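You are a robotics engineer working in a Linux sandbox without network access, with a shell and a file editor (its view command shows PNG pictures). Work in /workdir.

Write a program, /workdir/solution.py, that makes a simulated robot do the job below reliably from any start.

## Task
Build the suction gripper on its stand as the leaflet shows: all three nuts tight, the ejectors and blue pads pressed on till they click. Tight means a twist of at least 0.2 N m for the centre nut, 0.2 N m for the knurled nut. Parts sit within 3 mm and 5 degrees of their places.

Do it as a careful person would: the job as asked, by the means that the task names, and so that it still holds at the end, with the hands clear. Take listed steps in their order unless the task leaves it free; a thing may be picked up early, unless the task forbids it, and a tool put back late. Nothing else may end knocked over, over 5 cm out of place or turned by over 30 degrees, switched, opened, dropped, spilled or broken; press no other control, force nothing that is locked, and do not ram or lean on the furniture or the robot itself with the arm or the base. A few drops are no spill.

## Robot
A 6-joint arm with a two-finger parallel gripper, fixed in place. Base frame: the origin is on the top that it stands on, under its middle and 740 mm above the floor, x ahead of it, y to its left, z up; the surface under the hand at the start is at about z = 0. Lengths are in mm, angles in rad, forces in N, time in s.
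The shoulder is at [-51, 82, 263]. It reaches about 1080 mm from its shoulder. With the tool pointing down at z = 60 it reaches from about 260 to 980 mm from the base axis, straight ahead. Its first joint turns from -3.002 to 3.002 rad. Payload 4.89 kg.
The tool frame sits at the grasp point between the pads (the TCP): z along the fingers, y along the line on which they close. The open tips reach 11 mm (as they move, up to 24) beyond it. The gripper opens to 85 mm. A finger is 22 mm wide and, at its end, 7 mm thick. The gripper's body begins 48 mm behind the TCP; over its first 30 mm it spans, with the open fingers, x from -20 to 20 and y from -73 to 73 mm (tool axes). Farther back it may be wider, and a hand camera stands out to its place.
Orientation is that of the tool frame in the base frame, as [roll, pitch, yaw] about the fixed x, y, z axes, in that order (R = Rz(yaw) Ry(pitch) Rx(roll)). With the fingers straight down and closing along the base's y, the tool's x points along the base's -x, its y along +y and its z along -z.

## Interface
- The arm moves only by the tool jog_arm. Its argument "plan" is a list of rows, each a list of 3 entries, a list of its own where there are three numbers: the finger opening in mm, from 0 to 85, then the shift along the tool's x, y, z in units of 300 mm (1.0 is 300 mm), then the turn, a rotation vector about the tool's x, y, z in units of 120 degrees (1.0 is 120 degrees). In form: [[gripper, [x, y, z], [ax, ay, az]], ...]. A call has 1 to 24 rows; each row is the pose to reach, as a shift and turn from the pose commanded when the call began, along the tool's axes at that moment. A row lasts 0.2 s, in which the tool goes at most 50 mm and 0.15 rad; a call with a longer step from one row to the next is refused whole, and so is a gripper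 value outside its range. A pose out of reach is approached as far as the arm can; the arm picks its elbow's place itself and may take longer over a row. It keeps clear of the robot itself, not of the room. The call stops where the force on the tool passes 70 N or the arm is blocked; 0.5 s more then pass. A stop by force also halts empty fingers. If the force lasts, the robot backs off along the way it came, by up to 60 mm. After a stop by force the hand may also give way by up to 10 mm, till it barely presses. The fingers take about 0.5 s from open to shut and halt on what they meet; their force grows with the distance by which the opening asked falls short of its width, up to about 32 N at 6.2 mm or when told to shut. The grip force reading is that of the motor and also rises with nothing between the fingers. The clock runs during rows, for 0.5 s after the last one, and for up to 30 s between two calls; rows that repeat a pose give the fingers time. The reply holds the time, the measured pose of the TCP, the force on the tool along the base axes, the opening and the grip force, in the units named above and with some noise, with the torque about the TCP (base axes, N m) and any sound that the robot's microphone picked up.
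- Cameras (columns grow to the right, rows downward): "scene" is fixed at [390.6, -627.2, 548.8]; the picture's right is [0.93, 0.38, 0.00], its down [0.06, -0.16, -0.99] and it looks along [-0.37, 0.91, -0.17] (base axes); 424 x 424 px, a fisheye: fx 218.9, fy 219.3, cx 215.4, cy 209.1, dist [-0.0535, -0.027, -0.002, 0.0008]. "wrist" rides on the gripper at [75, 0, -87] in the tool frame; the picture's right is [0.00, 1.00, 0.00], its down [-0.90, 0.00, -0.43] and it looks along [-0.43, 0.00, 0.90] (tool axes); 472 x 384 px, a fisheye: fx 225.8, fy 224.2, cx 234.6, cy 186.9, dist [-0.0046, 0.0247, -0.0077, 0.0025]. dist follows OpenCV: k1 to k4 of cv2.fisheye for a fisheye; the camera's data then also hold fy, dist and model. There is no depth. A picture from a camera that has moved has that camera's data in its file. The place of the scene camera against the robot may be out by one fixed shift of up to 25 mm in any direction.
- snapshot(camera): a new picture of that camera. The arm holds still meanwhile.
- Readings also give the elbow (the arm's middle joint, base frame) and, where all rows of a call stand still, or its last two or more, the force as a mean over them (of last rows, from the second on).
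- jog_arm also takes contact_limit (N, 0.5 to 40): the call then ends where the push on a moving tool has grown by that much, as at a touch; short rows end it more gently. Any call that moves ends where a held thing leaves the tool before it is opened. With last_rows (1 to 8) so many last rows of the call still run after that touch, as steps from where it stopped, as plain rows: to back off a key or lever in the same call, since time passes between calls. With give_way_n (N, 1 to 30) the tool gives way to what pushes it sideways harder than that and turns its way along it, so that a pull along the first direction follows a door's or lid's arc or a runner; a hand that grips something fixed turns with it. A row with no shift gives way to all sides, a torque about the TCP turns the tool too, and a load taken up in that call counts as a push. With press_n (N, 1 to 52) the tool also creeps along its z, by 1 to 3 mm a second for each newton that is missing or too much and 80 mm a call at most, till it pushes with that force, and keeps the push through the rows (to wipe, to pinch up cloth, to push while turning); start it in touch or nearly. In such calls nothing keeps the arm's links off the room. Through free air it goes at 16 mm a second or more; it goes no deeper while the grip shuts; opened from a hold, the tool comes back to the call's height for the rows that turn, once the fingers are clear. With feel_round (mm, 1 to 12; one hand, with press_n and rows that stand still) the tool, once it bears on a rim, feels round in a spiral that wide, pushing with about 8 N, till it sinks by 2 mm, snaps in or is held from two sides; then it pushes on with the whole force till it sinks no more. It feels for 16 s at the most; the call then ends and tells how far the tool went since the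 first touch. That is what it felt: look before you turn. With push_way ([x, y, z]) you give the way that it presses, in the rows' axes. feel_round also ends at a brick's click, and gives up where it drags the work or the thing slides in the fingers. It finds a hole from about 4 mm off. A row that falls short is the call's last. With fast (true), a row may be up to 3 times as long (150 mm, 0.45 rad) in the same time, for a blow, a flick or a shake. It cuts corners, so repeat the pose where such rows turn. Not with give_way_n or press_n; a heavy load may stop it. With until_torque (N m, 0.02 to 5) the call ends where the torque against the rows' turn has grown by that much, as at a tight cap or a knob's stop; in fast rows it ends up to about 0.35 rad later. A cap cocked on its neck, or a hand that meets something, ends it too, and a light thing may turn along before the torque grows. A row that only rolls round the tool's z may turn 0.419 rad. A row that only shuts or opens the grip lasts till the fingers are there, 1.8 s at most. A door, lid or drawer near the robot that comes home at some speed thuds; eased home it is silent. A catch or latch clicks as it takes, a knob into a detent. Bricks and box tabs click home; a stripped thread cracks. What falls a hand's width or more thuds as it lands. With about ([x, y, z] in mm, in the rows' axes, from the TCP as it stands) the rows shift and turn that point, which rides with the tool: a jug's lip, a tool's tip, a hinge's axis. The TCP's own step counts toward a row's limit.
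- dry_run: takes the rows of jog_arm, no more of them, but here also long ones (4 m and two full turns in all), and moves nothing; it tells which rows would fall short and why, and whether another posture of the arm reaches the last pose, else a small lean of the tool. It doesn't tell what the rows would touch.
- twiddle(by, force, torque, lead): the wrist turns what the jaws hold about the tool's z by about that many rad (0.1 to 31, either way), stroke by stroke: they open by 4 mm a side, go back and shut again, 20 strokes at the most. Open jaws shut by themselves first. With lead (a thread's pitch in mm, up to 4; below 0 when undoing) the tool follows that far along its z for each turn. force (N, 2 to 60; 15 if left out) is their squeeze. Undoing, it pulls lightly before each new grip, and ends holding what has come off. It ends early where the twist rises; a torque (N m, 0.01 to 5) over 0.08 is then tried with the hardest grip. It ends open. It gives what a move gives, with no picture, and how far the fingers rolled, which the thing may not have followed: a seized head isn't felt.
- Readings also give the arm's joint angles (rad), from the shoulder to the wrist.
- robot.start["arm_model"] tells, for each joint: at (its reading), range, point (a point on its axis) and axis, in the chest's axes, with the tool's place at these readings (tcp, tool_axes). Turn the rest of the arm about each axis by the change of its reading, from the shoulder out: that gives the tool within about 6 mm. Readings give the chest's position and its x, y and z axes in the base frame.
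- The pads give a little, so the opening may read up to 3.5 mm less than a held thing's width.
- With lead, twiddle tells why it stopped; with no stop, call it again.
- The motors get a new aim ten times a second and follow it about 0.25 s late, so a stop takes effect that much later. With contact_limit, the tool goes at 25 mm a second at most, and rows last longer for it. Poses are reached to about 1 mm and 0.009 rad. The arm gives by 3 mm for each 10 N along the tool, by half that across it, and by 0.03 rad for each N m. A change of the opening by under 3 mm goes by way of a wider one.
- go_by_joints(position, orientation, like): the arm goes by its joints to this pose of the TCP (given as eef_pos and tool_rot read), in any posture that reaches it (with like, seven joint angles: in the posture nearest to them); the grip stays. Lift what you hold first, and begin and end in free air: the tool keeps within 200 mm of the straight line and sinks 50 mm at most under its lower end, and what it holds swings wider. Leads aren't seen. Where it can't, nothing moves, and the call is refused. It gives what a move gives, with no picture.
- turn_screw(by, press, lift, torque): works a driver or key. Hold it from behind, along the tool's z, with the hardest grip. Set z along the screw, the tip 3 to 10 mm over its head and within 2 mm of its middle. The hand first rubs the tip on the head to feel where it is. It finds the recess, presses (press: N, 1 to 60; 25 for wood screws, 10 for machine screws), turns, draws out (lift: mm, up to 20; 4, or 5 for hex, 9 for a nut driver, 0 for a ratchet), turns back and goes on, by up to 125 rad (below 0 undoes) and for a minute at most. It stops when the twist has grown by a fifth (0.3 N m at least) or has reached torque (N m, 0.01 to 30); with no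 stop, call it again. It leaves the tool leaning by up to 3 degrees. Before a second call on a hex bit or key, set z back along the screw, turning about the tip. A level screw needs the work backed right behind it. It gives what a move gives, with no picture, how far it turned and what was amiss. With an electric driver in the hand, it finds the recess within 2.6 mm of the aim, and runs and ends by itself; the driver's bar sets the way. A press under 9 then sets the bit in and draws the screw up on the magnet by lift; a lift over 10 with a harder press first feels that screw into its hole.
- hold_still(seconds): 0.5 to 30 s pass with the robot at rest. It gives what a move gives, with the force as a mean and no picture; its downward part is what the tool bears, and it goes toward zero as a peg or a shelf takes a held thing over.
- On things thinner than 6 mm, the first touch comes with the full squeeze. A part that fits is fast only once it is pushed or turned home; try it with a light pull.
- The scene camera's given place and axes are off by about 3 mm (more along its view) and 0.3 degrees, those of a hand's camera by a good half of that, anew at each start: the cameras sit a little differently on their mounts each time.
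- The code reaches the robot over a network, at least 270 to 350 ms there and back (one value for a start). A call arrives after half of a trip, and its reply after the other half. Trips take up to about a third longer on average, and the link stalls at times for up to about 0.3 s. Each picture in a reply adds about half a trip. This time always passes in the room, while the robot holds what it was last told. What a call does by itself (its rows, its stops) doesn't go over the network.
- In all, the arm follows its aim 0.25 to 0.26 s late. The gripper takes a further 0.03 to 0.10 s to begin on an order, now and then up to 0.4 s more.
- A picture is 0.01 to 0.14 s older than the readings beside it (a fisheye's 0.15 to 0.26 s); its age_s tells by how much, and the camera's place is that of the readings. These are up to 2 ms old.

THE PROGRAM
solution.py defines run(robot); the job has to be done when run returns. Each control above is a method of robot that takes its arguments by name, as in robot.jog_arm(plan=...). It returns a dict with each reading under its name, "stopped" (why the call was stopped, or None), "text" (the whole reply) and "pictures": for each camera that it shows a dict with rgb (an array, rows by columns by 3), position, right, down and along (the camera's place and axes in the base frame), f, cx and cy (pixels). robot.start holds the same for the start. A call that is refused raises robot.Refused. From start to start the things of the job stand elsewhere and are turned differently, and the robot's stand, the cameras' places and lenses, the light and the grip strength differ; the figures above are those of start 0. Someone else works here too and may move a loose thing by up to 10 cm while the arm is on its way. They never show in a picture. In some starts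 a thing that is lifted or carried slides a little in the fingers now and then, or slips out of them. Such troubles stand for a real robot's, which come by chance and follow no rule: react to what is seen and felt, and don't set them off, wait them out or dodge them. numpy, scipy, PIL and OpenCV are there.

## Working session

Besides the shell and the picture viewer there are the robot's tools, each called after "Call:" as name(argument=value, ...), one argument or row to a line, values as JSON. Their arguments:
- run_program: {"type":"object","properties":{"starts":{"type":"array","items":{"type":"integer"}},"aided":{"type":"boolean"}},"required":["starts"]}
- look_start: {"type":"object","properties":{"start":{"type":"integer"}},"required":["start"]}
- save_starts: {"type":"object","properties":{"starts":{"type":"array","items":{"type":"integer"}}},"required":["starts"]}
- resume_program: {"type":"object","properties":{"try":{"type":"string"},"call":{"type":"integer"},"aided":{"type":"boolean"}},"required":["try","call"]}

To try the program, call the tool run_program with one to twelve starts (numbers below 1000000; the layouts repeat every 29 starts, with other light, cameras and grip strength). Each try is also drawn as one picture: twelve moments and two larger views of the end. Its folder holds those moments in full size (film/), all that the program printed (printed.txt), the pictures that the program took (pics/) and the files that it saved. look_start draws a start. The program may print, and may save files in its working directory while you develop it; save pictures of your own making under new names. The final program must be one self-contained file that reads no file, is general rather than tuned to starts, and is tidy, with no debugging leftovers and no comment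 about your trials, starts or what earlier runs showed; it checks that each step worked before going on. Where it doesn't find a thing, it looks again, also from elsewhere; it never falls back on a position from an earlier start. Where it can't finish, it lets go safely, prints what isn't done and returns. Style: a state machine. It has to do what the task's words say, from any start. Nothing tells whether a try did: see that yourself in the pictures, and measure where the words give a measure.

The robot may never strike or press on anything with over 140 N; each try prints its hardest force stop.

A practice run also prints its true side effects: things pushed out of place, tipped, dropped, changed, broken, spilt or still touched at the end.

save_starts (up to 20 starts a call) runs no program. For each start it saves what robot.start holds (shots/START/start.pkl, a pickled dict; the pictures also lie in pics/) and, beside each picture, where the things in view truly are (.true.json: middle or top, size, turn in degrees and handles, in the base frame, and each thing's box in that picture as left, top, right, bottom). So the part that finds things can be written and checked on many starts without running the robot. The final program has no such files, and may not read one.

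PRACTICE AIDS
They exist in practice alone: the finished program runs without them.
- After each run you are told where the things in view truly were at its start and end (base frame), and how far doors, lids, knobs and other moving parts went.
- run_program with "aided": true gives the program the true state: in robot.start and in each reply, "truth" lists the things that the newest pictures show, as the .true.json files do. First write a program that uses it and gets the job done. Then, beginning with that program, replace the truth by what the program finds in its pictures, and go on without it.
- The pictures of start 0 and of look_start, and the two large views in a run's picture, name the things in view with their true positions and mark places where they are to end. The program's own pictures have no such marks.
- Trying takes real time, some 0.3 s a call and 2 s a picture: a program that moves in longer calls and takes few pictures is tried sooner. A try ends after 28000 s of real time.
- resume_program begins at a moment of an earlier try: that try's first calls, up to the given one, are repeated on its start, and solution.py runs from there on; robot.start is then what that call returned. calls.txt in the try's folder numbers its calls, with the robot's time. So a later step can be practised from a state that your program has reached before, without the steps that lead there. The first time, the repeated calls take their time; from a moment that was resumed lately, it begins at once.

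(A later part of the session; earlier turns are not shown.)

```bash
cd /workdir && ls && cat mk.sh && wc dev/*.py && grep -n "def snap" -A60 dev/p8_job.py
```

```text
__pycache__
dev
dev_026
dev_029
dev_030
dev_031
dev_033
dev_036
mk.sh
pics
runs
shots
solution.py
start0
tmp
#!/bin/bash
cd /workdir; cat dev/p[1-8]_*.py "$@" > solution.py; python3 -m py_compile solution.py; date
    39    108   1794 dev/base0.py
    53    279   4725 dev/dbg.py
    14     27    614 dev/e1.py
    14     29    650 dev/e10.py
    22     93   1602 dev/e11.py
    22     85   1487 dev/e12.py
    14     35    747 dev/e2.py
    24     84   1245 dev/e3.py
    45    115   2583 dev/e4.py
    48    140   2851 dev/e5.py
    61    169   3767 dev/e6.py
    67    227   4707 dev/e7.py
    68    223   4913 dev/e8.py
    21     67   1276 dev/e9.py
   103    455   7626 dev/fault.py
   287   1571  11690 dev/p1_geo.py
   308   1944  15744 dev/p2_vision.py
   236   1678  12414 dev/p3_world.py
   120    609   5555 dev/p4_hand.py
   211   1586  11173 dev/p5_parts.py
   272   1883  15048 dev/p6_find.py
   277   1980  15738 dev/p7_grasp.py
   739   4113  36622 dev/p8_job.py
  3065  17500 164571 total
588:    def snap(self, goal):
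589-        """Presses the held part till it clicks, or till the fingers slide on it."""
590-        hand = self.hand
591-        for force, rows, options in ((18, 6, {}), (10, 2, {"feel_round": 3}), (22, 5, {}), (28, 4, {}), (34, 4, {})):
592-            if not hand.snapped and gap(goal, hand.T @ self.held)[2] > -3.5:
593-                hand.press(force, rows, **options)
594-        self.check_hold()
595-
596-    def fasten(self):
597-        """Checks the part in its seat, and tightens it or presses it home till it is fast."""
598-        seat, kind = self.seat, self.seat.kind
599-        height = self.height_in_seat()
600-        if kind.joint == "screws":
601-            self.tighten(height)
602-            self.measure_built()
603-        elif not (height < 2.0 if kind.joint == "rests" else self.hand.snapped and height < 3.0 or self.push_home()):
604-            self.unseat(seat.goal @ shift(z=max(self.height_in_seat(), 2.0)))
605-            raise Setback(f"the {kind.name} doesn't go home")
606-        seat.done, self.shunned, self.missed = True, [], []
607-        self.say(f"the {kind.name} is on")
608-        return self.choose
609-
610-    def unseat(self, T):
611-        """Takes the seat's part for a loose one at T again, or for a missing one."""
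612-        seat, part = self.seat, self.seat.part
613-        self.bench.built.remove(part)
614-        if T is None:
615-            self.hints.insert(0, seat.goal[:3, 3] * (1, 1, 0))
616-            seat.checked = seat.setbacks + 1
617-        else:
618-            self.bench.loose.append(Thing(part.shape, T, part.kind))
619-        seat.part = None
620-
621-    def height_in_seat(self):
622-        """How high the part stands over its seat; it has to be squarely on its pins."""
623-        T = self.seen_at_seat()
624-        if T is None or not self.seat.lined_up(T):
625-            self.unseat(T)
626-            raise Setback(f"the {self.seat.kind.name} isn't in its seat")
627-        return gap(self.seat.goal, T)[2]
628-
629-    def seen_at_seat(self):
630-        """The pose of a part on the seat's pins, be it askew, or None."""
631-        seat, kind = self.seat, self.seat.kind
632-        others, views = self.bench.around(seat.goal, kind, [seat.part]), []
633-
634-        def best_fit(guesses, views, play, reaches):
635-            fits = (fit(kind.shape, seat.goal @ guess, views, others, play, reaches, seat.goal) for guess in guesses)
636-            return max(fits, key=lambda pair: pair[1])
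637-
638-        for attempt in range(3):
639-            view = self.hand.look() if attempt == 0 else \
640-                self.look_at(at(seat.goal, 15 * UP), 200, yaw_of(seat.goal) + (attempt - 1.5) * PI, 0.6)
641-            if view is not None:
642-                views.append(view)
643-                play = (0.6, 0.6, 6, 0.06, 0.06, 0.02) if attempt else (0.4, 0.4, 6, 0.003, 0.003, 0.02)
644-                T, score = best_fit((shift(z=z) for z in range(0, int(kind.entry) + 1, 4)), [view], play, (4, 2, 1.5))
645-                if score > 0.5 and seat.lined_up(T):
646-                    return T
647-        askew = (shift(z=z) @ pose(R=turn(tilt * heading(i * PI / 4))) for z in (kind.entry / 2, kind.entry)
648-                 for tilt in ((0.05, 0.2) if kind.leans else (0.25, 0.55)) for i in range(8))
```

```bash
cd /workdir && cat dev/p8_job.py | sed -n 1,420p
```

```text
# ------------------------------------------------------------------- the job

PITCH, TORQUE, TIGHT = 1.25, 0.38, 0.27             # mm; N m asked for, and the least that will do
SETBACKS, MOVES, SWEEPS = 20, 30, 5
TIPS = (0, 0.15, -0.15, 0.4, -0.4, 0.7, -0.7)       # by how much a part may have tipped in the fingers
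HAND_LANE = Shape([(-55, -70, -320, 105, 70, 0)])   # the room that the hand needs behind a grasp


class Setback(Exception):
    """Something didn't work as planned and has to be tried anew."""


class Job:
    """A state machine: each state is a method that returns the next one."""

    def __init__(self, robot):
        self.hand, self.arm = Hand(robot), Kinematics(robot.start)
        self.seats, self.seat = [], None
        self.part = self.grasp = self.spot = self.held = None
        self.hints, self.missed, self.shunned, self.bad_spots, self.lane = [], [], [], [], []
        self.aside, self.setbacks, self.first_width = False, 0, 0.0

    def run(self):
        state = self.find_bench
        while state is not None:
            try:
                state = state()
            except (Setback, self.hand.robot.Refused) as setback:
                self.say(f"{state.__name__}: {setback}")
                state = self.after_setback(state)

    def say(self, text):
        print(f"{self.hand.reply['time_s']:7.1f} s  {text}")

    def after_setback(self, state):
        """Counts the setback, and sees to it that the next attempt differs."""
        counter = self.seat or self
        counter.setbacks += 1
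        if state == self.pick and self.part in self.bench.loose:
            self.shunned.append(self.part.T @ self.grasp.tool)
        if state == self.put_aside and self.held is not None:
            self.bad_spots.append(self.spot)
        if state == self.put_on and counter.setbacks % 3 == 0:
            self.grasp.square = False
        if state == self.finish:
            return None
        if counter.setbacks > SETBACKS + 4 * (self.held is not None):
            return self.finish
        return state if self.seat is None else self.recover

    # ---- moving and looking

    def riding(self):
        """Points that move with the tool."""
        if self.held is None:
            return np.vstack([gripper_points(w)[::3] for w in {round(self.hand.width), round(self.hand.opening)}])
        return np.vstack([gripper_points(round(self.grasp.width))[::3], at(self.held, self.part.shape.skin[::2])])

    def way_to(self, T):
        hazard = None if self.held is None else self.drop_hazard
        return self.planner.way(self.hand.aim, T, self.riding(), self.bench.obstacles(), hazard)

    def drop_hazard(self, T):
        """A part that falls from high up bounces far, and near the edge it may go over."""
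        middle = middle_of(self.part.kind, T @ self.held)
        return np.exp(-self.bench.inset(middle) / (10 + 0.45 * abs(middle[2]))) + abs(middle[2]) / 4000

    def travel(self, T, way=None):
        way = way or self.way_to(T)
        if way is None:
            self.rise(50)
            way = self.way_to(T)
        if way is None:
            raise Setback("there is no free way")
        stop = self.hand.follow(way)
        self.check_hold()
        if stop:
            raise Setback(stop)

    def take_posture(self, flipped):
        """Flips the wrist or turns it back, with the tool held out level."""
        hand, arm = self.hand, self.arm
        if arm.flipped == flipped:
            return
        for pan in self.planner.home[0] + np.array([0, -0.3, 0.3, -0.6, 0.6, -0.9, 0.9]):
            before, after = (arm.tool((pan, 300, 190, PI / 2, s * (0.45 if flipped else -0.45), 0.5)) for s in (1, -1))
            points, things = self.riding(), self.bench.obstacles()
            with arm.posture(flipped):
                roomy = self.planner.free(after, points, things, 39)
            way = roomy and self.planner.free(before, points, things, 39) and self.way_to(before)
            if way:
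                self.travel(before, way)
                hand.swing(after, np.multiply(hand.reply["joint angles"], (1, 1, 1, 1, 1, -1, 1)))
                arm.flipped = hand.reply["joint angles"][5] < 0
                break
        if arm.flipped != flipped:
            raise Setback("there is no room to flip the wrist")

    def rise(self, distance):
        """Backs out, upward or along the tool, whichever has more room."""
        start, points, things = self.hand.aim, self.riding(), self.bench.obstacles()
        inward = -unit((start[:3, 3] - self.arm.hub) * (1, 1, 0))
        best = (-np.inf, start)
        for bonus, way in ((1, -start[:3, 2]), (0, UP), (-2, unit(UP + inward)), (-2, unit(UP - inward))):
            rooms = [self.planner.rooms(shift(*f * distance * way) @ start, points, things) for f in (0.2, 0.5, 1)]
            if all(room is not None for room in rooms):
                score = bonus + sum(min(room.min(), 4) for room in rooms)
                best = max(best, (score, shift(*distance * way) @ start), key=lambda pair: pair[0])
        self.hand.line(best[1], 12)

    def look_at(self, target, distance, azimuth, slant=0.3):
        """A view of the target from about that side and slant, or None if there is none to be had."""
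        sight = self.hand.mount[:3, 3] + distance * np.array([-np.sin(0.3), 0, np.cos(0.3)])
        wanted, options = heading(azimuth) * np.sin(slant) + UP * np.cos(slant), []
        for i, lean, side in itertools.product(range(-6, 6), (0, 0.2, -0.2, 0.4, -0.4, 0.6, -0.6), (0, 0.3, -0.3)):
            T = spin(z=azimuth + i * PI / 6) @ FLIP @ spin(y=lean) @ spin(x=side)
            T = pose(target - T[:3, :3] @ sight, T[:3, :3])
            miss = np.linalg.norm(unit((T @ self.hand.mount)[:3, 3] - target) - wanted)
            options.append((3 * miss + 0.5 * abs(lean) + 0.7 * abs(side) + 0.03 * abs(i), len(options), T))
        points, things = self.riding(), self.bench.obstacles()
        for _, _, T in sorted(options):
            way = self.planner.free(T, points, things, TRAVEL_ROOM) and self.way_to(T)
            if way:
                self.travel(T, way)
                return self.hand.look()
        return None

    def look_round(self, target, distance, azimuths, slant=0.3):
        views = [self.look_at(target, distance, azimuth, slant) for azimuth in azimuths]
        return [view for view in views if view is not None]

    def clear_views(self, place, distance, without=()):
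        """Two views of the place from different sides, with as little in the way as can be."""
        solids = blockers(self.bench.things(without) + self.bench.furniture)
        points, options, views = place + np.array([heading(i * PI / 3) for i in range(6)]) * 18, [], []
        for azimuth, slant in itertools.product(np.arange(12) * PI / 6, (0.45, 0.75, 1.0)):
            eye = place + distance * (heading(azimuth) * np.sin(slant) + UP * np.cos(slant))
            detour = np.linalg.norm(eye - self.hand.T[:3, 3])
            options.append((3 * hidden_share(points, eye, solids) + slant + detour / 2000, azimuth, slant))
        for _ in range(4):
            if len(views) < 2 and options:
                _, azimuth, slant = min(options)
                views += self.look_round(place, distance, [azimuth], slant)
                options = [option for option in options if abs(wrap(option[1] - azimuth)) > 1.0]
        return views

    def sweep(self, turn_number):
        """Views of the whole working part of the mat; each sweep looks from other places."""
        mat, step = self.bench.mat, (0, 70, -70)[turn_number % 3]
        places = [(x + step, -40 + step / 2, -PI / 2) for x in (-420, -200, 20, 240, 440)] \
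            + [(x + step, -240, PI / 2) for x in (440, 240, 20, -200, -420)]
        return [view for x, y, side in places for view in
                self.look_round(at(mat, (x, y, 0)), 330, [yaw_of(mat) + side + step / 70], 0.3 + abs(step) / 300)]

    # ---- holding

    def check_hold(self):
        hand, stop = self.hand, self.hand.reply.get("stopped") or ""
        if self.held is not None and (hand.width < self.grasp.width - 7 or "left the tool" in stop):
            T, self.held = hand.T @ self.held, None
            hand.grip(self.grasp.opening)
            if self.part.kind is self.seat.kind and np.linalg.norm(gap(self.seat.goal, T)[:2]) < 12:
                self.mark_seated()
            else:
                self.hints.insert(0, T[:3, 3] * (1, 1, 0))
            raise Setback(f"the {self.part.kind.name} slipped out of the fingers")

    def mark_seated(self):
        self.seat.part, self.part.T = self.part, self.seat.goal
        self.bench.built.append(self.part)

    def measure_hold(self, lifted=True):
        """Measures the part in the fingers.  One picture can't tell a small part's depth from its
        side shift: till it is lifted the depth is known, and from then on it is taken to slide down."""
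        self.check_hold()
        view, kind = self.hand.look(), self.part.kind
        T = view.tool @ self.held
        pivot = pose(middle_of(kind, T), view.tool[:3, :3])
        others = blockers(t for t in self.bench.things() if apart(t.T, T) < 200)

        def best_fit(play, guesses):
            starts = (pivot @ shift(z=z) @ spin(y=tip) @ inverse(pivot) @ T for z, tip in guesses)
            fits = (fit(kind.shape, start, [view], others, play, (6, 4, 2, 1.5), pivot) for start in starts)
            return max(fits, key=lambda pair: pair[1])

        play = (FIXED, 0.5, 5, FIXED, FIXED, 0.03) if lifted else (3, 0.5, FIXED, FIXED, FIXED, 0.03)
        found, score = best_fit(play, [(0, 0)])
        if score < 0.55 and view.colours(pivot[:3, 3]).max() < 70:
            view.gain = 2.5
            found, score = best_fit(play, [(0, 0)])
        if kind.leans or lifted and self.grasp.square and score < 0.6:
            guesses = [(0, 0)] if score > 0.75 else itertools.product((0, 4, 8), TIPS)
            play = (5, 0.5, 5, 0.1, 0.1, 0.05) if kind.leans else (0.1, 0.5, 5, FIXED, 0.1, 0.05)
            other, better = best_fit(play, guesses)
            slid = np.linalg.norm(gap(T, other) / (5, 5, 4, 0.12, 0.12, 0.12)) > 1
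            if better > score - 0.02 if kind.leans else slid and better > score + 0.2:
                found, score = other, better
        if score > 0.35:
            self.held = inverse(view.tool) @ found
        return view, score

    def holds_square(self):
        """Whether the part sits in the fingers well enough to be put on."""
        slant = np.arccos(np.clip(-self.held[2, 2], -1, 1))
        depth = tip_reach(self.grasp.width) - middle_of(self.part.kind, self.held)[2]
        return self.grasp.square and slant < 0.12 and depth > self.part.kind.depths[-1] - 1.5 \
            and abs(self.hand.width - self.first_width) < 2.5

    def let_go(self, extra=9.0):
        self.held = None
        self.hand.grip(self.grasp.width + extra)

    def ghosts(self, kind):
        """The parts that will be built before the last one of this kind is taken."""
        last = max(i for i, seat in enumerate(self.seats) if seat.kind is kind)
        return [Thing(seat.kind.shape, seat.T, seat.kind) for seat in self.seats[:last] if seat.part is None]

    # ---- states: getting to know the bench

    def find_bench(self):
        hand = self.hand
        self.planner = Planner(self.arm, hand.aim)
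        views, here = [hand.look()], self.arm.coordinates(hand.aim)
        rolls = wrap(here[5] + np.array([2.1, -2.1]) + 0.5 * self.setbacks)
        for roll in sorted(rolls, key=lambda r: abs(r - here[5])):
            hand.follow(self.planner.leg(self.arm.coordinates(hand.aim), np.r_[here[:5], np.clip(roll, -2.9, 2.9)]))
            views.append(hand.look())
        mat, score = find_mat(views)
        if score < 800:
            raise Setback("the mat isn't in sight")
        self.bench = Bench(mat)
        self.planner = Planner(self.arm, pose(at(mat, (0, -150, 250)), FLIP[:3, :3]))
        self.grasper = Grasper(self.planner, self.bench, hand)
        self.home = level(at(mat, (0, -170, 330)), yaw_of(mat) - PI / 2) @ FLIP
        self.travel(shift(z=max(0, hand.aim[2, 3] - 330)) @ self.home)
        views.append(hand.look())
        if apart(find_mat(views)[0], mat) > 30:
            raise Setback("the views of the mat don't agree")
        self.leaflet = Thing(LEAFLET_ZONE, find_leaflet(mat, views[-1:])[0])
        self.bench.furniture.append(self.leaflet)
        return self.survey

    def survey(self):
        bench, views = self.bench, self.sweep(self.setbacks)
        self.leaflet.T = find_leaflet(bench.mat, best_views(self.leaflet.T[:3, 3], views, 5) or views)[0]
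        self.leaflet.shape = LEAFLET
        chart, tries = Chart(bench.mat, views, blockers(bench.furniture)), [(bench.mat, 0.0)]
        for seed in itertools.islice(chart.patches(STANDS.paint, STANDS.height, STANDS.half, 0), 6):
            tries += [bench.identify(STANDS, seed, [view]) for view in best_views(seed[:3, 3], views, 2)]
        T, score = max(tries, key=lambda pair: pair[1])
        if score < 0.4:
            raise Setback("the stand isn't in sight")
        target, yaw = at(T, 40 * UP), yaw_of(T)
        close = self.look_round(target, 215, yaw + PI / 2 * np.arange(4)) \
            + self.look_round(target, 225, yaw + np.array([-2.3, -0.8]), 0.75)
        self.hand.mount, T, share = calibrate(STAND, T, close + best_views(target, views, 4), self.hand.mount)
        if share < 0.65:
            raise Setback("the camera's views of the stand don't agree")
        for view in views:
            view.remount(self.hand.mount)
        bench.fixtures.append(Thing(STAND, T, STANDS))
        self.seats = leaflet_order(bench.fixtures[0])
        bench.detect(views + close)
        bench.unknown = []
        self.say(f"found {len(bench.loose)} of {len(self.seats)} parts")
        return self.choose

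    def search(self):
        """Looks for missing parts, first where they are likely to be."""
        self.take_posture(False)
        if self.hints:
            views = self.clear_views(self.hints.pop(0) + 10 * UP, 270)
        else:
            self.seat.sweeps += 1
            count = sum(seat.sweeps for seat in self.seats)
            if self.seat.sweeps > SWEEPS:
                self.say(f"the {self.seat.kind.name} is nowhere to be seen")
                return self.finish
            if count % 2 == 0:
                self.bench.phantoms = []
            stand = self.bench.fixtures[0].T
            views = self.sweep(count)
            for i in range(4):
                views += self.look_round(stand[:3, 3], 300, [yaw_of(stand) + 0.8 * count + i * PI / 2], 0.9)
        if views:
            self.bench.detect(views)
        return self.choose

    def inspect(self):
        """Takes a closer look at a part that was only doubtfully seen."""
        self.take_posture(False)
        part = self.bench.doubts.pop(0)
        self.bench.loose.append(part)
        try:
            views = self.clear_views(middle_of(part.kind, part.T), 200 + part.kind.half[0], [part])
        finally:
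            self.bench.loose.remove(part)
        self.bench.confirm(part, views, 0.05 * self.seat.sweeps)
        return self.choose

    def check_seat(self):
        """Looks whether a part that went astray has come to rest on the seat's pins."""
        seat, kind = self.seat, self.seat.kind
        seat.checked, T = seat.setbacks, self.seen_at_seat()
        if T is not None and not any(same_spot(t, kind, T, 17) for t in self.bench.loose):
            self.part, self.hand.snapped = Thing(kind.shape, T, kind), False
            self.mark_seated()
        return self.choose

    # ---- states: fetching a part

    def choose(self):
        """Picks the next seat, and the part to be moved for it."""
        bench = self.bench
        self.seat = next((seat for seat in self.seats if not seat.done), None)
        if self.seat is None:
            return self.finish
        if self.seat.part is not None:
            return self.fasten
        complete = not any(bench.missing(seat.kind) for seat in self.seats)
        if complete and not any(bench.missing(kind) for kind in TRAYS):
            self.hints = []
        parts = sorted((t for t in bench.loose if t.kind is self.seat.kind), key=lambda t: apart(t.T, self.seat.T))
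        if bench.open_doubts():
            return self.inspect
        if self.hints:
            return self.search
        if bench.missing(self.seat.kind) and self.seat.checked < self.seat.setbacks:
            return self.check_seat
        if self.seat.kind.joint == "rests" and not (complete or self.seat.sweeps):
            return self.search
        self.seat.moves, self.lane = self.seat.moves + 1, []
        self.seat.flipped = self.grasper.needs_flip(self.seat)
        if self.seat.moves > MOVES:
            return self.finish
        if not parts:
            covers = filter(may_cover, bench.loose)
            return self.pick if self.seat.sweeps and any(self.plan(t, True) for t in covers) else self.search
        early = (t for t in bench.loose if self.seat.kind.joint == "rests" and self.would_be_covered(t))
        if any(self.plan(t, True) for t in early) or any(self.plan(t, False) for t in parts) \
                or any(self.plan(other, True) for t in parts for other in self.in_the_way_of(t)):
            return self.pick
        self.part = parts[self.seat.setbacks % len(parts)]
        return self.drag_clear

    def would_be_covered(self, part):
        """Whether what is built before its turn would be in the way of the hand."""
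        ghosts, above = self.ghosts(part.kind), at(shift(z=75 - part.T[2, 3]) @ part.T, part.shape.skin)
        if self.arm.radius(part.T[:3, 3]) < 850 and not any(g.room(above, 45) < 0 for g in ghosts if g.kind.leans):
            return False
        with self.arm.posture(False):
            return self.grasper.best(part, self.bench.obstacles(self.bench.loose) + ghosts, limit=2.2) is None

    def in_the_way_of(self, part):
        """The loose parts that keep the hand from this one, or from a spot at which to take it anew."""
        loose, self.bench.loose, self.lane = self.bench.loose, [part], []
        planned = self.plan(part, False)
        self.bench.loose = loose
        if not planned:
            return []
        grasp, others = self.grasp, [t for t in loose if t is not part]
        places = [part.T] if grasp.square else [part.T, self.spot]
        points = np.vstack([gripper_points(grasp.opening), at(inverse(grasp.tool), part.shape.skin)])
        lying_there = Thing(part.shape, part.kind.settled(places[-1]))
        with self.arm.posture(grasp.flipped):
            rooms = [self.planner.rooms(T @ grasp.tool @ step, points, others)
                     for T in places for step in (np.eye(4), shift(z=-grasp.back), *grasp.way_out)]
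        rooms = np.min([room for room in rooms if room is not None]
                       + [[t.room(at(lying_there.T, part.shape.skin)) for t in others]], axis=0)
        self.lane = [lying_there] + [Thing(HAND_LANE, T @ grasp.tool) for T in places]
        return [others[i] for i in np.argsort(rooms) if rooms[i] < TRAVEL_ROOM + 1]

    def best_grasp(self, part, things, seat):
        """The best grasp with either posture of the wrist; only one in the seat's posture goes straight on."""
        wanted, best, limit = seat is not None and seat.flipped, None, np.inf
        near = self.arm.radius(part.T[:3, 3]) < (600 if wanted else 420)
        for flipped, suited in ((wanted, seat), (not wanted, None)):
            if near or not flipped:
                with self.arm.posture(flipped):
                    best = self.grasper.best(part, things, suited, self.shunned, limit) or best
            if best is not None:
                limit = best.cost - FLIP_COST - REGRASP_COST * (seat is not None)
        return best

    def plan(self, part, aside):
        """Settles on a grasp of the part; unless it goes straight on, there has to be a spot for it."""
        for _ in range(4):
            grasp = self.best_grasp(part, self.bench.obstacles([part]), None if aside else self.seat)
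            if grasp is None:
                break
            grasp.square &= not aside and grasp.flipped == self.seat.flipped
            with self.arm.posture(grasp.flipped):
                spot = None if grasp.square else self.free_spot(part, grasp, inverse(grasp.tool))
            if grasp.square or spot is not None:
                self.part, self.grasp, self.spot, self.aside = part, grasp, spot, aside
                return True
            self.shunned.append(part.T @ grasp.tool)
        return False

    def free_spot(self, part, grasp, held):
        flipped = self.seat.flipped and part.kind is self.seat.kind
        ghosts = self.ghosts(part.kind) + [part] * bool(may_cover(part)) + self.lane
        return self.grasper.free_spot(part, grasp, held, ghosts, self.bad_spots, flipped)

    def drag_clear(self):
        """Drags a part that can't be lifted as it lies into the open, and has it looked for anew."""
        hand, part = self.hand, self.part
        with self.arm.posture(False):
            drag = self.grasper.drag(part, self.shunned)
        if drag is None:
            self.forget(part)
            raise Setback(f"the {part.kind.name} can't be grasped")
        T, opening, way = drag
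        self.shunned.append(T)
        self.take_posture(False)
        hand.opening = opening
        self.travel(T @ shift(z=-DRAG_BACK))
        if not hand.feel(T, 6) or apart(hand.T, T) < 4:
```

```bash
cd /workdir && cat dev/p8_job.py | sed -n 420,740p
```

```text
        if not hand.feel(T, 6) or apart(hand.T, T) < 4:
            hand.grip(opening - 25)
            hand.feel(shift(*way + 2 * UP) @ T, 12)
            hand.feel(shift(z=-14) @ hand.aim, 3)
            hand.grip(opening)
            part.T = shift(*(hand.T - T)[:2, 3]) @ part.T
        hand.line(hand.aim @ shift(z=-DRAG_BACK), 12)
        self.rise(35)
        self.forget(part)
        self.say(f"dragged the {part.kind.name} toward the open")
        return self.choose

    def forget(self, part):
        self.bench.loose.remove(part)
        self.hints.insert(0, part.T[:3, 3] * (1, 1, 0))

    def fail_grasp(self, T, why):
        """Backs out, and has the part looked for anew: it may have moved, or never have been there."""
        self.shunned.append(T)
        self.hand.line(T @ shift(z=-self.grasp.back), 12)
        self.forget(self.part)
        if sum(apart(S, T) < 25 for S in self.shunned) % 4 == 0:
            self.bench.phantoms.append(self.part)
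        raise Setback(why)

    def pick(self):
        hand, part, name = self.hand, self.part, self.part.kind.name
        for _ in range(3):
            self.take_posture(self.grasp.flipped)
            before, hand.opening = part.T, self.grasp.opening
            self.travel(part.T @ self.grasp.tool @ shift(z=-self.grasp.back))
            if not self.bench.refresh(part, hand.look()) and not any(apart(T, before) < 4 for T in self.missed):
                self.missed.append(before)
                self.forget(part)
                raise Setback(f"the {name} isn't where it was")
            if part.kind.symmetry > 2 and max(tilt_of(before), tilt_of(part.T)) < 0.3:
                part.T = part.T @ spin(z=-gap(before, part.T)[5])
            moved = (np.linalg.norm(gap(before, part.T).reshape(2, 3), axis=1) * (1, 40)).max()
            if moved < 1.2 or moved < 6 and self.grasper.reachable(part, self.grasp, 0.0, self.bench.obstacles([part])):
                break
            if not self.plan(part, self.aside):
                raise Setback(f"the {name} can't be grasped as it lies")
        else:
            raise Setback(f"the {name} can't be measured steadily")
        grasp = self.grasp
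        T, part.views = part.T @ grasp.tool, []
        hand.settle(T @ shift(z=-min(grasp.back, 40)), 1.2)
        if hand.feel(T, 6):
            if apart(hand.T, T) > 2.5:
                self.fail_grasp(T, f"the fingers met something beside the {name}")
            hand.line(hand.aim @ shift(z=-0.8))
        error = gap(T, hand.T)
        hand.grip(grasp.width - 11)
        if not -4.5 < hand.width - grasp.width < 2.5:
            hand.grip(max(grasp.opening, hand.width + 5))
            self.fail_grasp(T, f"the fingers didn't close on the {name}")
        self.bench.loose.remove(part)
        self.first_width, hand.opening, hand.snapped = hand.width, 0.0, False
        self.held = shift(-error[0], 0, -error[2]) @ inverse(grasp.tool)
        if part.kind.leans:
            self.hints.append(part.T[:3, 3] * (1, 1, 0))
        self.measure_hold(lifted=False)
        start = hand.aim
        for step in grasp.way_out:
            if hand.feel(start @ step, 22, 5.0):
                self.check_hold()
                raise Setback(f"the {name} is caught")
        return self.put_on if self.holds_square() else self.put_aside

    def put_aside(self):
        """Sets the part down where the hand can take it squarely when its turn comes."""
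        hand, part = self.hand, self.part
        self.grasp.square = False
        spot = self.free_spot(part, self.grasp, self.held)
        if spot is None:
            as_it_hangs = dataclasses.replace(self.grasp, rests=[pose(R=(FLIP @ self.held)[:3, :3])])
            spot = self.free_spot(part, as_it_hangs, self.held)
        if spot is None:
            return self.put_back
        self.spot = spot
        self.travel(shift(z=40) @ spot @ inverse(self.held))
        before, (view, _) = self.held, self.measure_hold()
        if np.linalg.norm(gap(before, self.held)[3:]) > 0.1:
            raise Setback(f"the {part.kind.name} has turned in the fingers")
        ground = at(spot, part.shape.skin) * (1, 1, 0)
        ground = ground[view.sees(ground, [(part.shape.solid, view.tool @ self.held)] + blockers(self.bench.things()))]
        if len(ground) > 10 and is_green(view.colours(ground), 20).mean() < 0.7 - 0.2 * len(self.bad_spots):
            raise Setback("the spot isn't bare")
        T = spot @ inverse(self.held)
        touched = hand.feel(shift(z=-5) @ T, 3 + 2 * part.kind.leans)
        self.check_hold()
        if touched and hand.T[2, 3] - T[2, 3] > 7:
            hand.line(shift(z=45) @ T, 12)
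            raise Setback("something lies on the spot")
        part.T, part.views = shift(*(hand.T - T)[:2, 3]) @ part.kind.settled(spot), []
        self.let_go(12)
        self.bench.loose.append(part)
        hand.line(hand.aim @ shift(z=-55), 15)
        if not self.bench.refresh(part, hand.look()) or self.seat.setbacks > 2:
            self.forget(part)
        self.bad_spots = []
        self.say(f"put the {part.kind.name} aside")
        return self.choose

    def put_back(self):
        """Takes the part back the way it came, as far as it will go."""
        hand, grasp = self.hand, self.grasp
        way = [self.part.T @ grasp.tool @ step for step in (*grasp.way_out[::-1], np.eye(4))]
        self.travel(way[0])
        for T in way[1:]:
            if hand.feel(T, 5):
                break
        self.let_go(grasp.opening - grasp.width)
        self.hints.insert(0, self.part.T[:3, 3] * (1, 1, 0))
        self.shunned.append(way[-1])
        hand.line(hand.aim @ shift(z=-grasp.back), 12)
        return self.choose

    # ---- states: putting a part on

    def put_on(self):
        hand, kind = self.hand, self.seat.kind
        goal = self.grasper.seating(self.seat, self.grasp.width, self.held)
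        if goal is None:
            return self.put_aside
        self.travel(shift(z=kind.entry + 24) @ goal @ inverse(self.held))
        self.measure_hold()
        if not self.holds_square():
            return self.put_aside
        hand.settle(shift(z=kind.entry + 4) @ goal @ inverse(self.held), 0.5)
        if not self.lower(goal):
            hand.press(1, 2)
            hand.feel(shift(z=kind.entry + 24 - gap(goal, hand.T @ self.held)[2]) @ hand.aim, 25, 5.0)
            self.check_hold()
            raise Setback(f"the {kind.name} didn't go on")
        if kind.joint == "snaps":
            self.snap(goal)
        hand.press(2, 2)
        self.mark_seated()
        self.let_go()
        hand.line(shift(z=55) @ hand.aim, 15)
        return self.fasten

    def lower(self, goal):
        """Works the held part down over its pins; tells whether it went on."""
        hand, kind = self.hand, self.seat.kind
        enough = {"rests": 1.8, "screws": kind.entry - 3.0, "snaps": kind.entry - 2.0}[kind.joint]
        force = 10 if kind.joint == "rests" else 6
        height, stalls = np.inf, 0
        while stalls < 4:
            if stalls % 2:
                hand.press(force, 2, feel_round=3)
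            else:
                hand.press(force, 8 if kind.joint == "rests" else 5)
            self.check_hold()
            before, off = height, gap(goal, hand.T @ self.held)
            height = off[2]
            if np.linalg.norm(off[:2]) > 4.5 or height < -5:
                return False
            if height < enough:
                return True
            if height > before - 1.0:
                self.measure_hold()
                stalls += 1
                if gap(goal, hand.T @ self.held)[2] < enough:
                    return True
        return False

    def snap(self, goal):
        """Presses the held part till it clicks, or till the fingers slide on it."""
        hand = self.hand
        for force, rows, options in ((18, 6, {}), (10, 2, {"feel_round": 3}), (22, 5, {}), (28, 4, {}), (34, 4, {})):
            if not hand.snapped and gap(goal, hand.T @ self.held)[2] > -3.5:
                hand.press(force, rows, **options)
        self.check_hold()

    def fasten(self):
        """Checks the part in its seat, and tightens it or presses it home till it is fast."""
        seat, kind = self.seat, self.seat.kind
        height = self.height_in_seat()
        if kind.joint == "screws":
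            self.tighten(height)
            self.measure_built()
        elif not (height < 2.0 if kind.joint == "rests" else self.hand.snapped and height < 3.0 or self.push_home()):
            self.unseat(seat.goal @ shift(z=max(self.height_in_seat(), 2.0)))
            raise Setback(f"the {kind.name} doesn't go home")
        seat.done, self.shunned, self.missed = True, [], []
        self.say(f"the {kind.name} is on")
        return self.choose

    def unseat(self, T):
        """Takes the seat's part for a loose one at T again, or for a missing one."""
        seat, part = self.seat, self.seat.part
        self.bench.built.remove(part)
        if T is None:
            self.hints.insert(0, seat.goal[:3, 3] * (1, 1, 0))
            seat.checked = seat.setbacks + 1
        else:
            self.bench.loose.append(Thing(part.shape, T, part.kind))
        seat.part = None

    def height_in_seat(self):
        """How high the part stands over its seat; it has to be squarely on its pins."""
        T = self.seen_at_seat()
        if T is None or not self.seat.lined_up(T):
            self.unseat(T)
            raise Setback(f"the {self.seat.kind.name} isn't in its seat")
        return gap(self.seat.goal, T)[2]

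    def seen_at_seat(self):
        """The pose of a part on the seat's pins, be it askew, or None."""
        seat, kind = self.seat, self.seat.kind
        others, views = self.bench.around(seat.goal, kind, [seat.part]), []

        def best_fit(guesses, views, play, reaches):
            fits = (fit(kind.shape, seat.goal @ guess, views, others, play, reaches, seat.goal) for guess in guesses)
            return max(fits, key=lambda pair: pair[1])

        for attempt in range(3):
            view = self.hand.look() if attempt == 0 else \
                self.look_at(at(seat.goal, 15 * UP), 200, yaw_of(seat.goal) + (attempt - 1.5) * PI, 0.6)
            if view is not None:
                views.append(view)
                play = (0.6, 0.6, 6, 0.06, 0.06, 0.02) if attempt else (0.4, 0.4, 6, 0.003, 0.003, 0.02)
                T, score = best_fit((shift(z=z) for z in range(0, int(kind.entry) + 1, 4)), [view], play, (4, 2, 1.5))
                if score > 0.5 and seat.lined_up(T):
                    return T
        askew = (shift(z=z) @ pose(R=turn(tilt * heading(i * PI / 4))) for z in (kind.entry / 2, kind.entry)
                 for tilt in ((0.05, 0.2) if kind.leans else (0.25, 0.55)) for i in range(8))
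        T, score = best_fit(askew, views, (10, 10, 10, 0.3, 0.3, 0.3), (9, 6, 3, 1.5))
        return T if score > 0.5 and len(views) > 1 else None

    def over_seat(self, width, tips):
        """The tool's pose with the tips at that height over the seat, with the least turn from the present one."""
        seat = self.seat
        self.take_posture(seat.flipped)
        poses = [seat.goal @ spin(z=i * PI / 6) @ shift(z=tips + tip_reach(width)) @ FLIP for i in range(12)]
        points, things = gripper_points(round(width) + 10, 2.0), self.bench.obstacles([seat.part])
        poses = [T for T in poses if self.planner.free(shift(z=3) @ T, points, things, 1.0)]
        if not poses:
            raise Setback(f"there is no room over the {seat.kind.name}")
        return min(poses, key=lambda T: np.linalg.norm(gap(self.hand.aim, T)[3:]))

    def tighten(self, height):
        hand, kind = self.hand, self.seat.kind
        width = kind.faces[0][1]
        for attempt in range(6):
            T = self.over_seat(width, max(height, 1.5) + 3.9)
            hand.opening = width + 10
            self.travel(shift(z=40) @ T)
            hand.settle(shift(z=20) @ T, 0.6)
            if hand.feel(T, 6):
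                hand.line(shift(z=55) @ T, 15)
                raise Setback(f"the fingers met something beside the {kind.name}")
            overdue = max(attempt - 2, 0)
            twist = hand.twiddle(31, torque=TORQUE - 0.03 * overdue, force=15 + 15 * overdue, lead=PITCH)
            tight = twist > TIGHT and hand.width > width
            hand.opening = max(hand.width, width + 10)
            hand.line(shift(z=55) @ hand.aim, 15)
            height = self.height_in_seat()
            if tight and height < 2 + 0.2 * attempt:
                return
        raise Setback(f"the {kind.name} doesn't come tight")

    def push_home(self):
        """Presses on the part with the shut fingers; tells whether it clicked or was felt to be home."""
        hand, kind = self.hand, self.seat.kind
        top = kind.shape.solid.high[2]
        T = self.over_seat(0, top + kind.entry + 2)
        hand.opening = 0.0
        self.travel(shift(z=25) @ T)
        hand.settle(T, 0.8)
        for force in (10, 20, 28, 36):
            if not hand.snapped:
                hand.press(force, 6)
        height = gap(self.seat.goal, hand.T)[2] - tip_reach(0) - top
        hand.press(2, 2)
        hand.line(shift(z=45) @ hand.aim, 15)
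        hand.grip(60)
        return hand.snapped or abs(height) < 1.5

    def measure_built(self):
        """Measures the part that the last nut has fixed: its holes leave it a little play."""
        seat = min((s for s in self.seats if s.kind.leans and s.done),
                   key=lambda s: np.linalg.norm(middle_of(s.kind, s.T) - self.seat.goal[:3, 3]))
        part, (half_x, half_y), views = seat.part, seat.kind.half, []
        along, reach = (0, 0.6 * half_x) if half_x > half_y else (PI / 2, 0.5 * half_y)
        for side in (along - PI, along):
            views += self.look_round(at(part.T, reach * heading(side) + 15 * UP), 175, [yaw_of(part.T) + side])
        others = self.bench.around(part.T, part.kind, [part])
        T, score = fit(part.shape, part.T, views, others, (1, 1, 0.3, 0.003, 0.003, 0.02))
        if score > 0.5:
            part.T = T

    # ---- states: trouble and the end

    def recover(self):
        """Gets the hand clear, and goes on with the part in it if there is one."""
        points, things = self.riding(), self.bench.obstacles()
        if not self.planner.free(self.hand.aim, points, things, TRAVEL_ROOM) or not self.hand.sure:
            self.rise(35)
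        self.check_hold()
        if self.held is None:
            return self.choose
        self.measure_hold()
        return self.put_on if self.holds_square() else self.put_aside

    def finish(self):
        left = [seat.kind.name for seat in self.seats if not seat.done]
        print("the gripper is built" if self.seats and not left else "not done: " + (", ".join(left) or "everything"))
        if self.held is not None:
            self.put_back()
        if self.seats:
            self.take_posture(False)
            self.travel(self.home)
        return None


def run(robot):
    Job(robot).run()
```

```bash
cd /workdir && cat dev/p4_hand.py && cat tmp/ed.py && cat tmp/t.py
```

```text
# -------------------------------------------------------------------- motion

def between(A, B, step=45.0, angle=0.135):
    """Poses on the straight way from A (left out) to B."""
    way, vector = B[:3, 3] - A[:3, 3], gap(A, B)[3:]
    count = int(max(np.linalg.norm(way) / step, np.linalg.norm(vector) / angle)) + 1
    return [pose(A[:3, 3] + way * f, A[:3, :3] @ turn(vector * f))
            for f in np.arange(1, count + 1) / count]


WARNINGS = ("out of reach", "leant on something")
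WOBBLE = [spin(*[angle] * 3) for angle in (0.014, -0.011, 0.008, -0.005, 0.003, -0.0015, 0)]


class Hand:
    """The robot's controls in terms of poses.  T is the measured pose of the tool
    and aim the commanded one; sure tells whether aim is known exactly."""

    def __init__(self, robot):
        self.robot = robot
        self.opening, self.snapped = 85.0, False
        self.note(robot.start, lost=True)
        self.sightings = []
        self.mount = inverse(self.T) @ given_pose(robot.start["pictures"]["wrist"])

    def note(self, reply, lost=False):
        self.reply = reply
        self.T = pose(reply["eef_pos"], Rotation.from_euler("xyz", reply["tool_rot"]).as_matrix())
        self.width = reply["width"]
        self.listen(reply)
        if lost:
            self.aim, self.sure = self.T, False
        return reply

    def listen(self, reply):
        sounds = [line for line in reply.get("text", "").splitlines() if line.startswith("heard")]
        self.snapped |= any("snap" in sound or "click" in sound for sound in sounds)

    def rows(self, poses):
        steps = [gap(self.aim, T) for T in poses]
        return [[float(self.opening), (s[:3] / 300).tolist(), (s[3:] / (2 * PI / 3)).tolist()]
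                for s in steps]

    def follow(self, poses, **options):
        """Goes through the poses; returns why it was stopped, or None."""
        while poses:
            count = 1
            while count < min(24, len(poses)) and np.linalg.norm(gap(self.aim, poses[count])[3:]) < 2.7:
                count += 1
            batch, poses = poses[:count], poses[count:]
            reply = self.robot.jog_arm(plan=self.rows(batch), **options)
            stop = reply["stopped"] or next((words for words in WARNINGS if words in reply["text"]), None)
            self.aim = batch[-1]
            self.note(reply, lost=bool(stop))
            if stop:
                return stop
        return None

    def line(self, T, step=45.0, **options):
        return self.follow(between(self.aim, T, step), **options)

    def feel(self, T, limit, step=2.5):
        """Goes slowly to T; tells whether it touched something on the way."""
        return self.line(T, step, contact_limit=limit) is not None

    def settle(self, T, tolerance):
        """Goes to T and shakes the joints loose till the tool stands within that tolerance sideways."""
        self.resync()
        poses = between(self.aim, T, 12.0)
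        for shaken in range(3):
            stop, off = self.follow(poses), gap(T, self.T)[:2]
            if stop or np.linalg.norm(off) < tolerance:
                return
            poses = [T @ shift(*-0.8 * off * shaken) @ wobble for wobble in WOBBLE]

    def resync(self):
        """Makes the commanded pose known again; the tool has to be in free air."""
        if not self.sure:
            with contextlib.suppress(self.robot.Refused):
                self.swing(self.aim, self.reply["joint angles"])

    def swing(self, T, joints):
        """Goes to T by the joints, in the posture nearest to those."""
        angles = Rotation.from_matrix(T[:3, :3]).as_euler("xyz")
        self.note(self.robot.go_by_joints(position=T[:3, 3].tolist(), orientation=angles.tolist(), like=list(joints)))
        self.aim, self.sure = T, True

    def press(self, force, rows, **options):
        """Pushes along the tool, giving way sideways or feeling round."""
        options = options or {"give_way_n": 1.5}
        self.note(self.robot.jog_arm(plan=self.rows([self.aim] * rows), press_n=force, **options), lost=True)

    def twiddle(self, by, torque, **options):
        """Turns what stands between the fingers; returns the twist that ended it, or 0."""
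        stop = self.note(self.robot.twiddle(by=by, torque=torque, **options), lost=True)["stopped"] or ""
        slipping = re.search(r"strokes slip, at about ([\d.]+) N m", stop)
        return float(slipping[1]) if slipping else torque * ("torque asked for" in stop)

    def grip(self, opening):
        self.opening = float(np.clip(opening, 0, 85))
        self.follow([self.aim])

    def view(self, picture):
        """A picture's own data give the pose of its moment, apart from two fixed shifts
        against the readings: one in the tool's axes and one in the base's."""
        given = given_pose(picture)
        self.sightings.append((self.T, given))
        tools, cameras = np.array(self.sightings[:14]).transpose(1, 0, 2, 3)
        terms = np.vstack([np.hstack([T[:3, :3], np.eye(3)]) for T in tools] + [0.1 * np.eye(6)[3:]])
        shifts = np.linalg.lstsq(terms, np.r_[(cameras - tools)[:, :3, 3].ravel(), 0, 0, 0], rcond=None)[0]
        twist = Rotation.from_matrix(tools[:, :3, :3].transpose(0, 2, 1) @ cameras[:, :3, :3]).mean()
        tool = shift(*-shifts[3:]) @ given @ inverse(pose(shifts[:3], twist.as_matrix()))
        return View(picture, tool, self.mount, self.width)

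    def look(self):
        reply = self.robot.snapshot(camera="wrist")
        self.listen(reply)
        return self.view(reply["pictures"]["wrist"])
import glob
def sub(n,a,b):
    f=glob.glob(f'/workdir/dev/p{n}_*.py')[0] if isinstance(n,int) else n
    s=open(f).read(); assert s.count(a)==1,(f,a[:80],s.count(a)); open(f,'w').write(s.replace(a,b))
def span(n,a,z,b):
    f=glob.glob(f'/workdir/dev/p{n}_*.py')[0]
    s=open(f).read(); assert s.count(a)==1,(f,a,s.count(a)); i=s.index(a); j=s.index(z,i+1) if z else len(s); open(f,'w').write(s[:i]+b+s[j:])
exec(open('/workdir/tmp/lib.py').read())
d=load('038_start1186'); V=during(d,654,1270); i=d['V'].index(V[0])
print([v.t for v in V[:10]])
if len(sys.argv)>1: PLATES.usual=PLATES.usual+slants(8,eval(sys.argv[1]))
for W in (V[:2],V[5:19],V[19:33]):
    b=bench_at(d,i); t0=time.time()
    ch=Chart(shift(z=DECK)@b.mat,W,blockers(b.furniture))
    for seed,seeing,stray in b.seeds(ch,PLATES,W):
        T,s=b.identify(PLATES,seed,seeing); print('  seed',seed[:3,3],round(np.degrees(yaw_of(seed))),'->',middle_of(PLATES,T),round(np.degrees(tilt_of(T))),round(s,2),b.could_be(PLATES,T))
    print(time.time()-t0)
```

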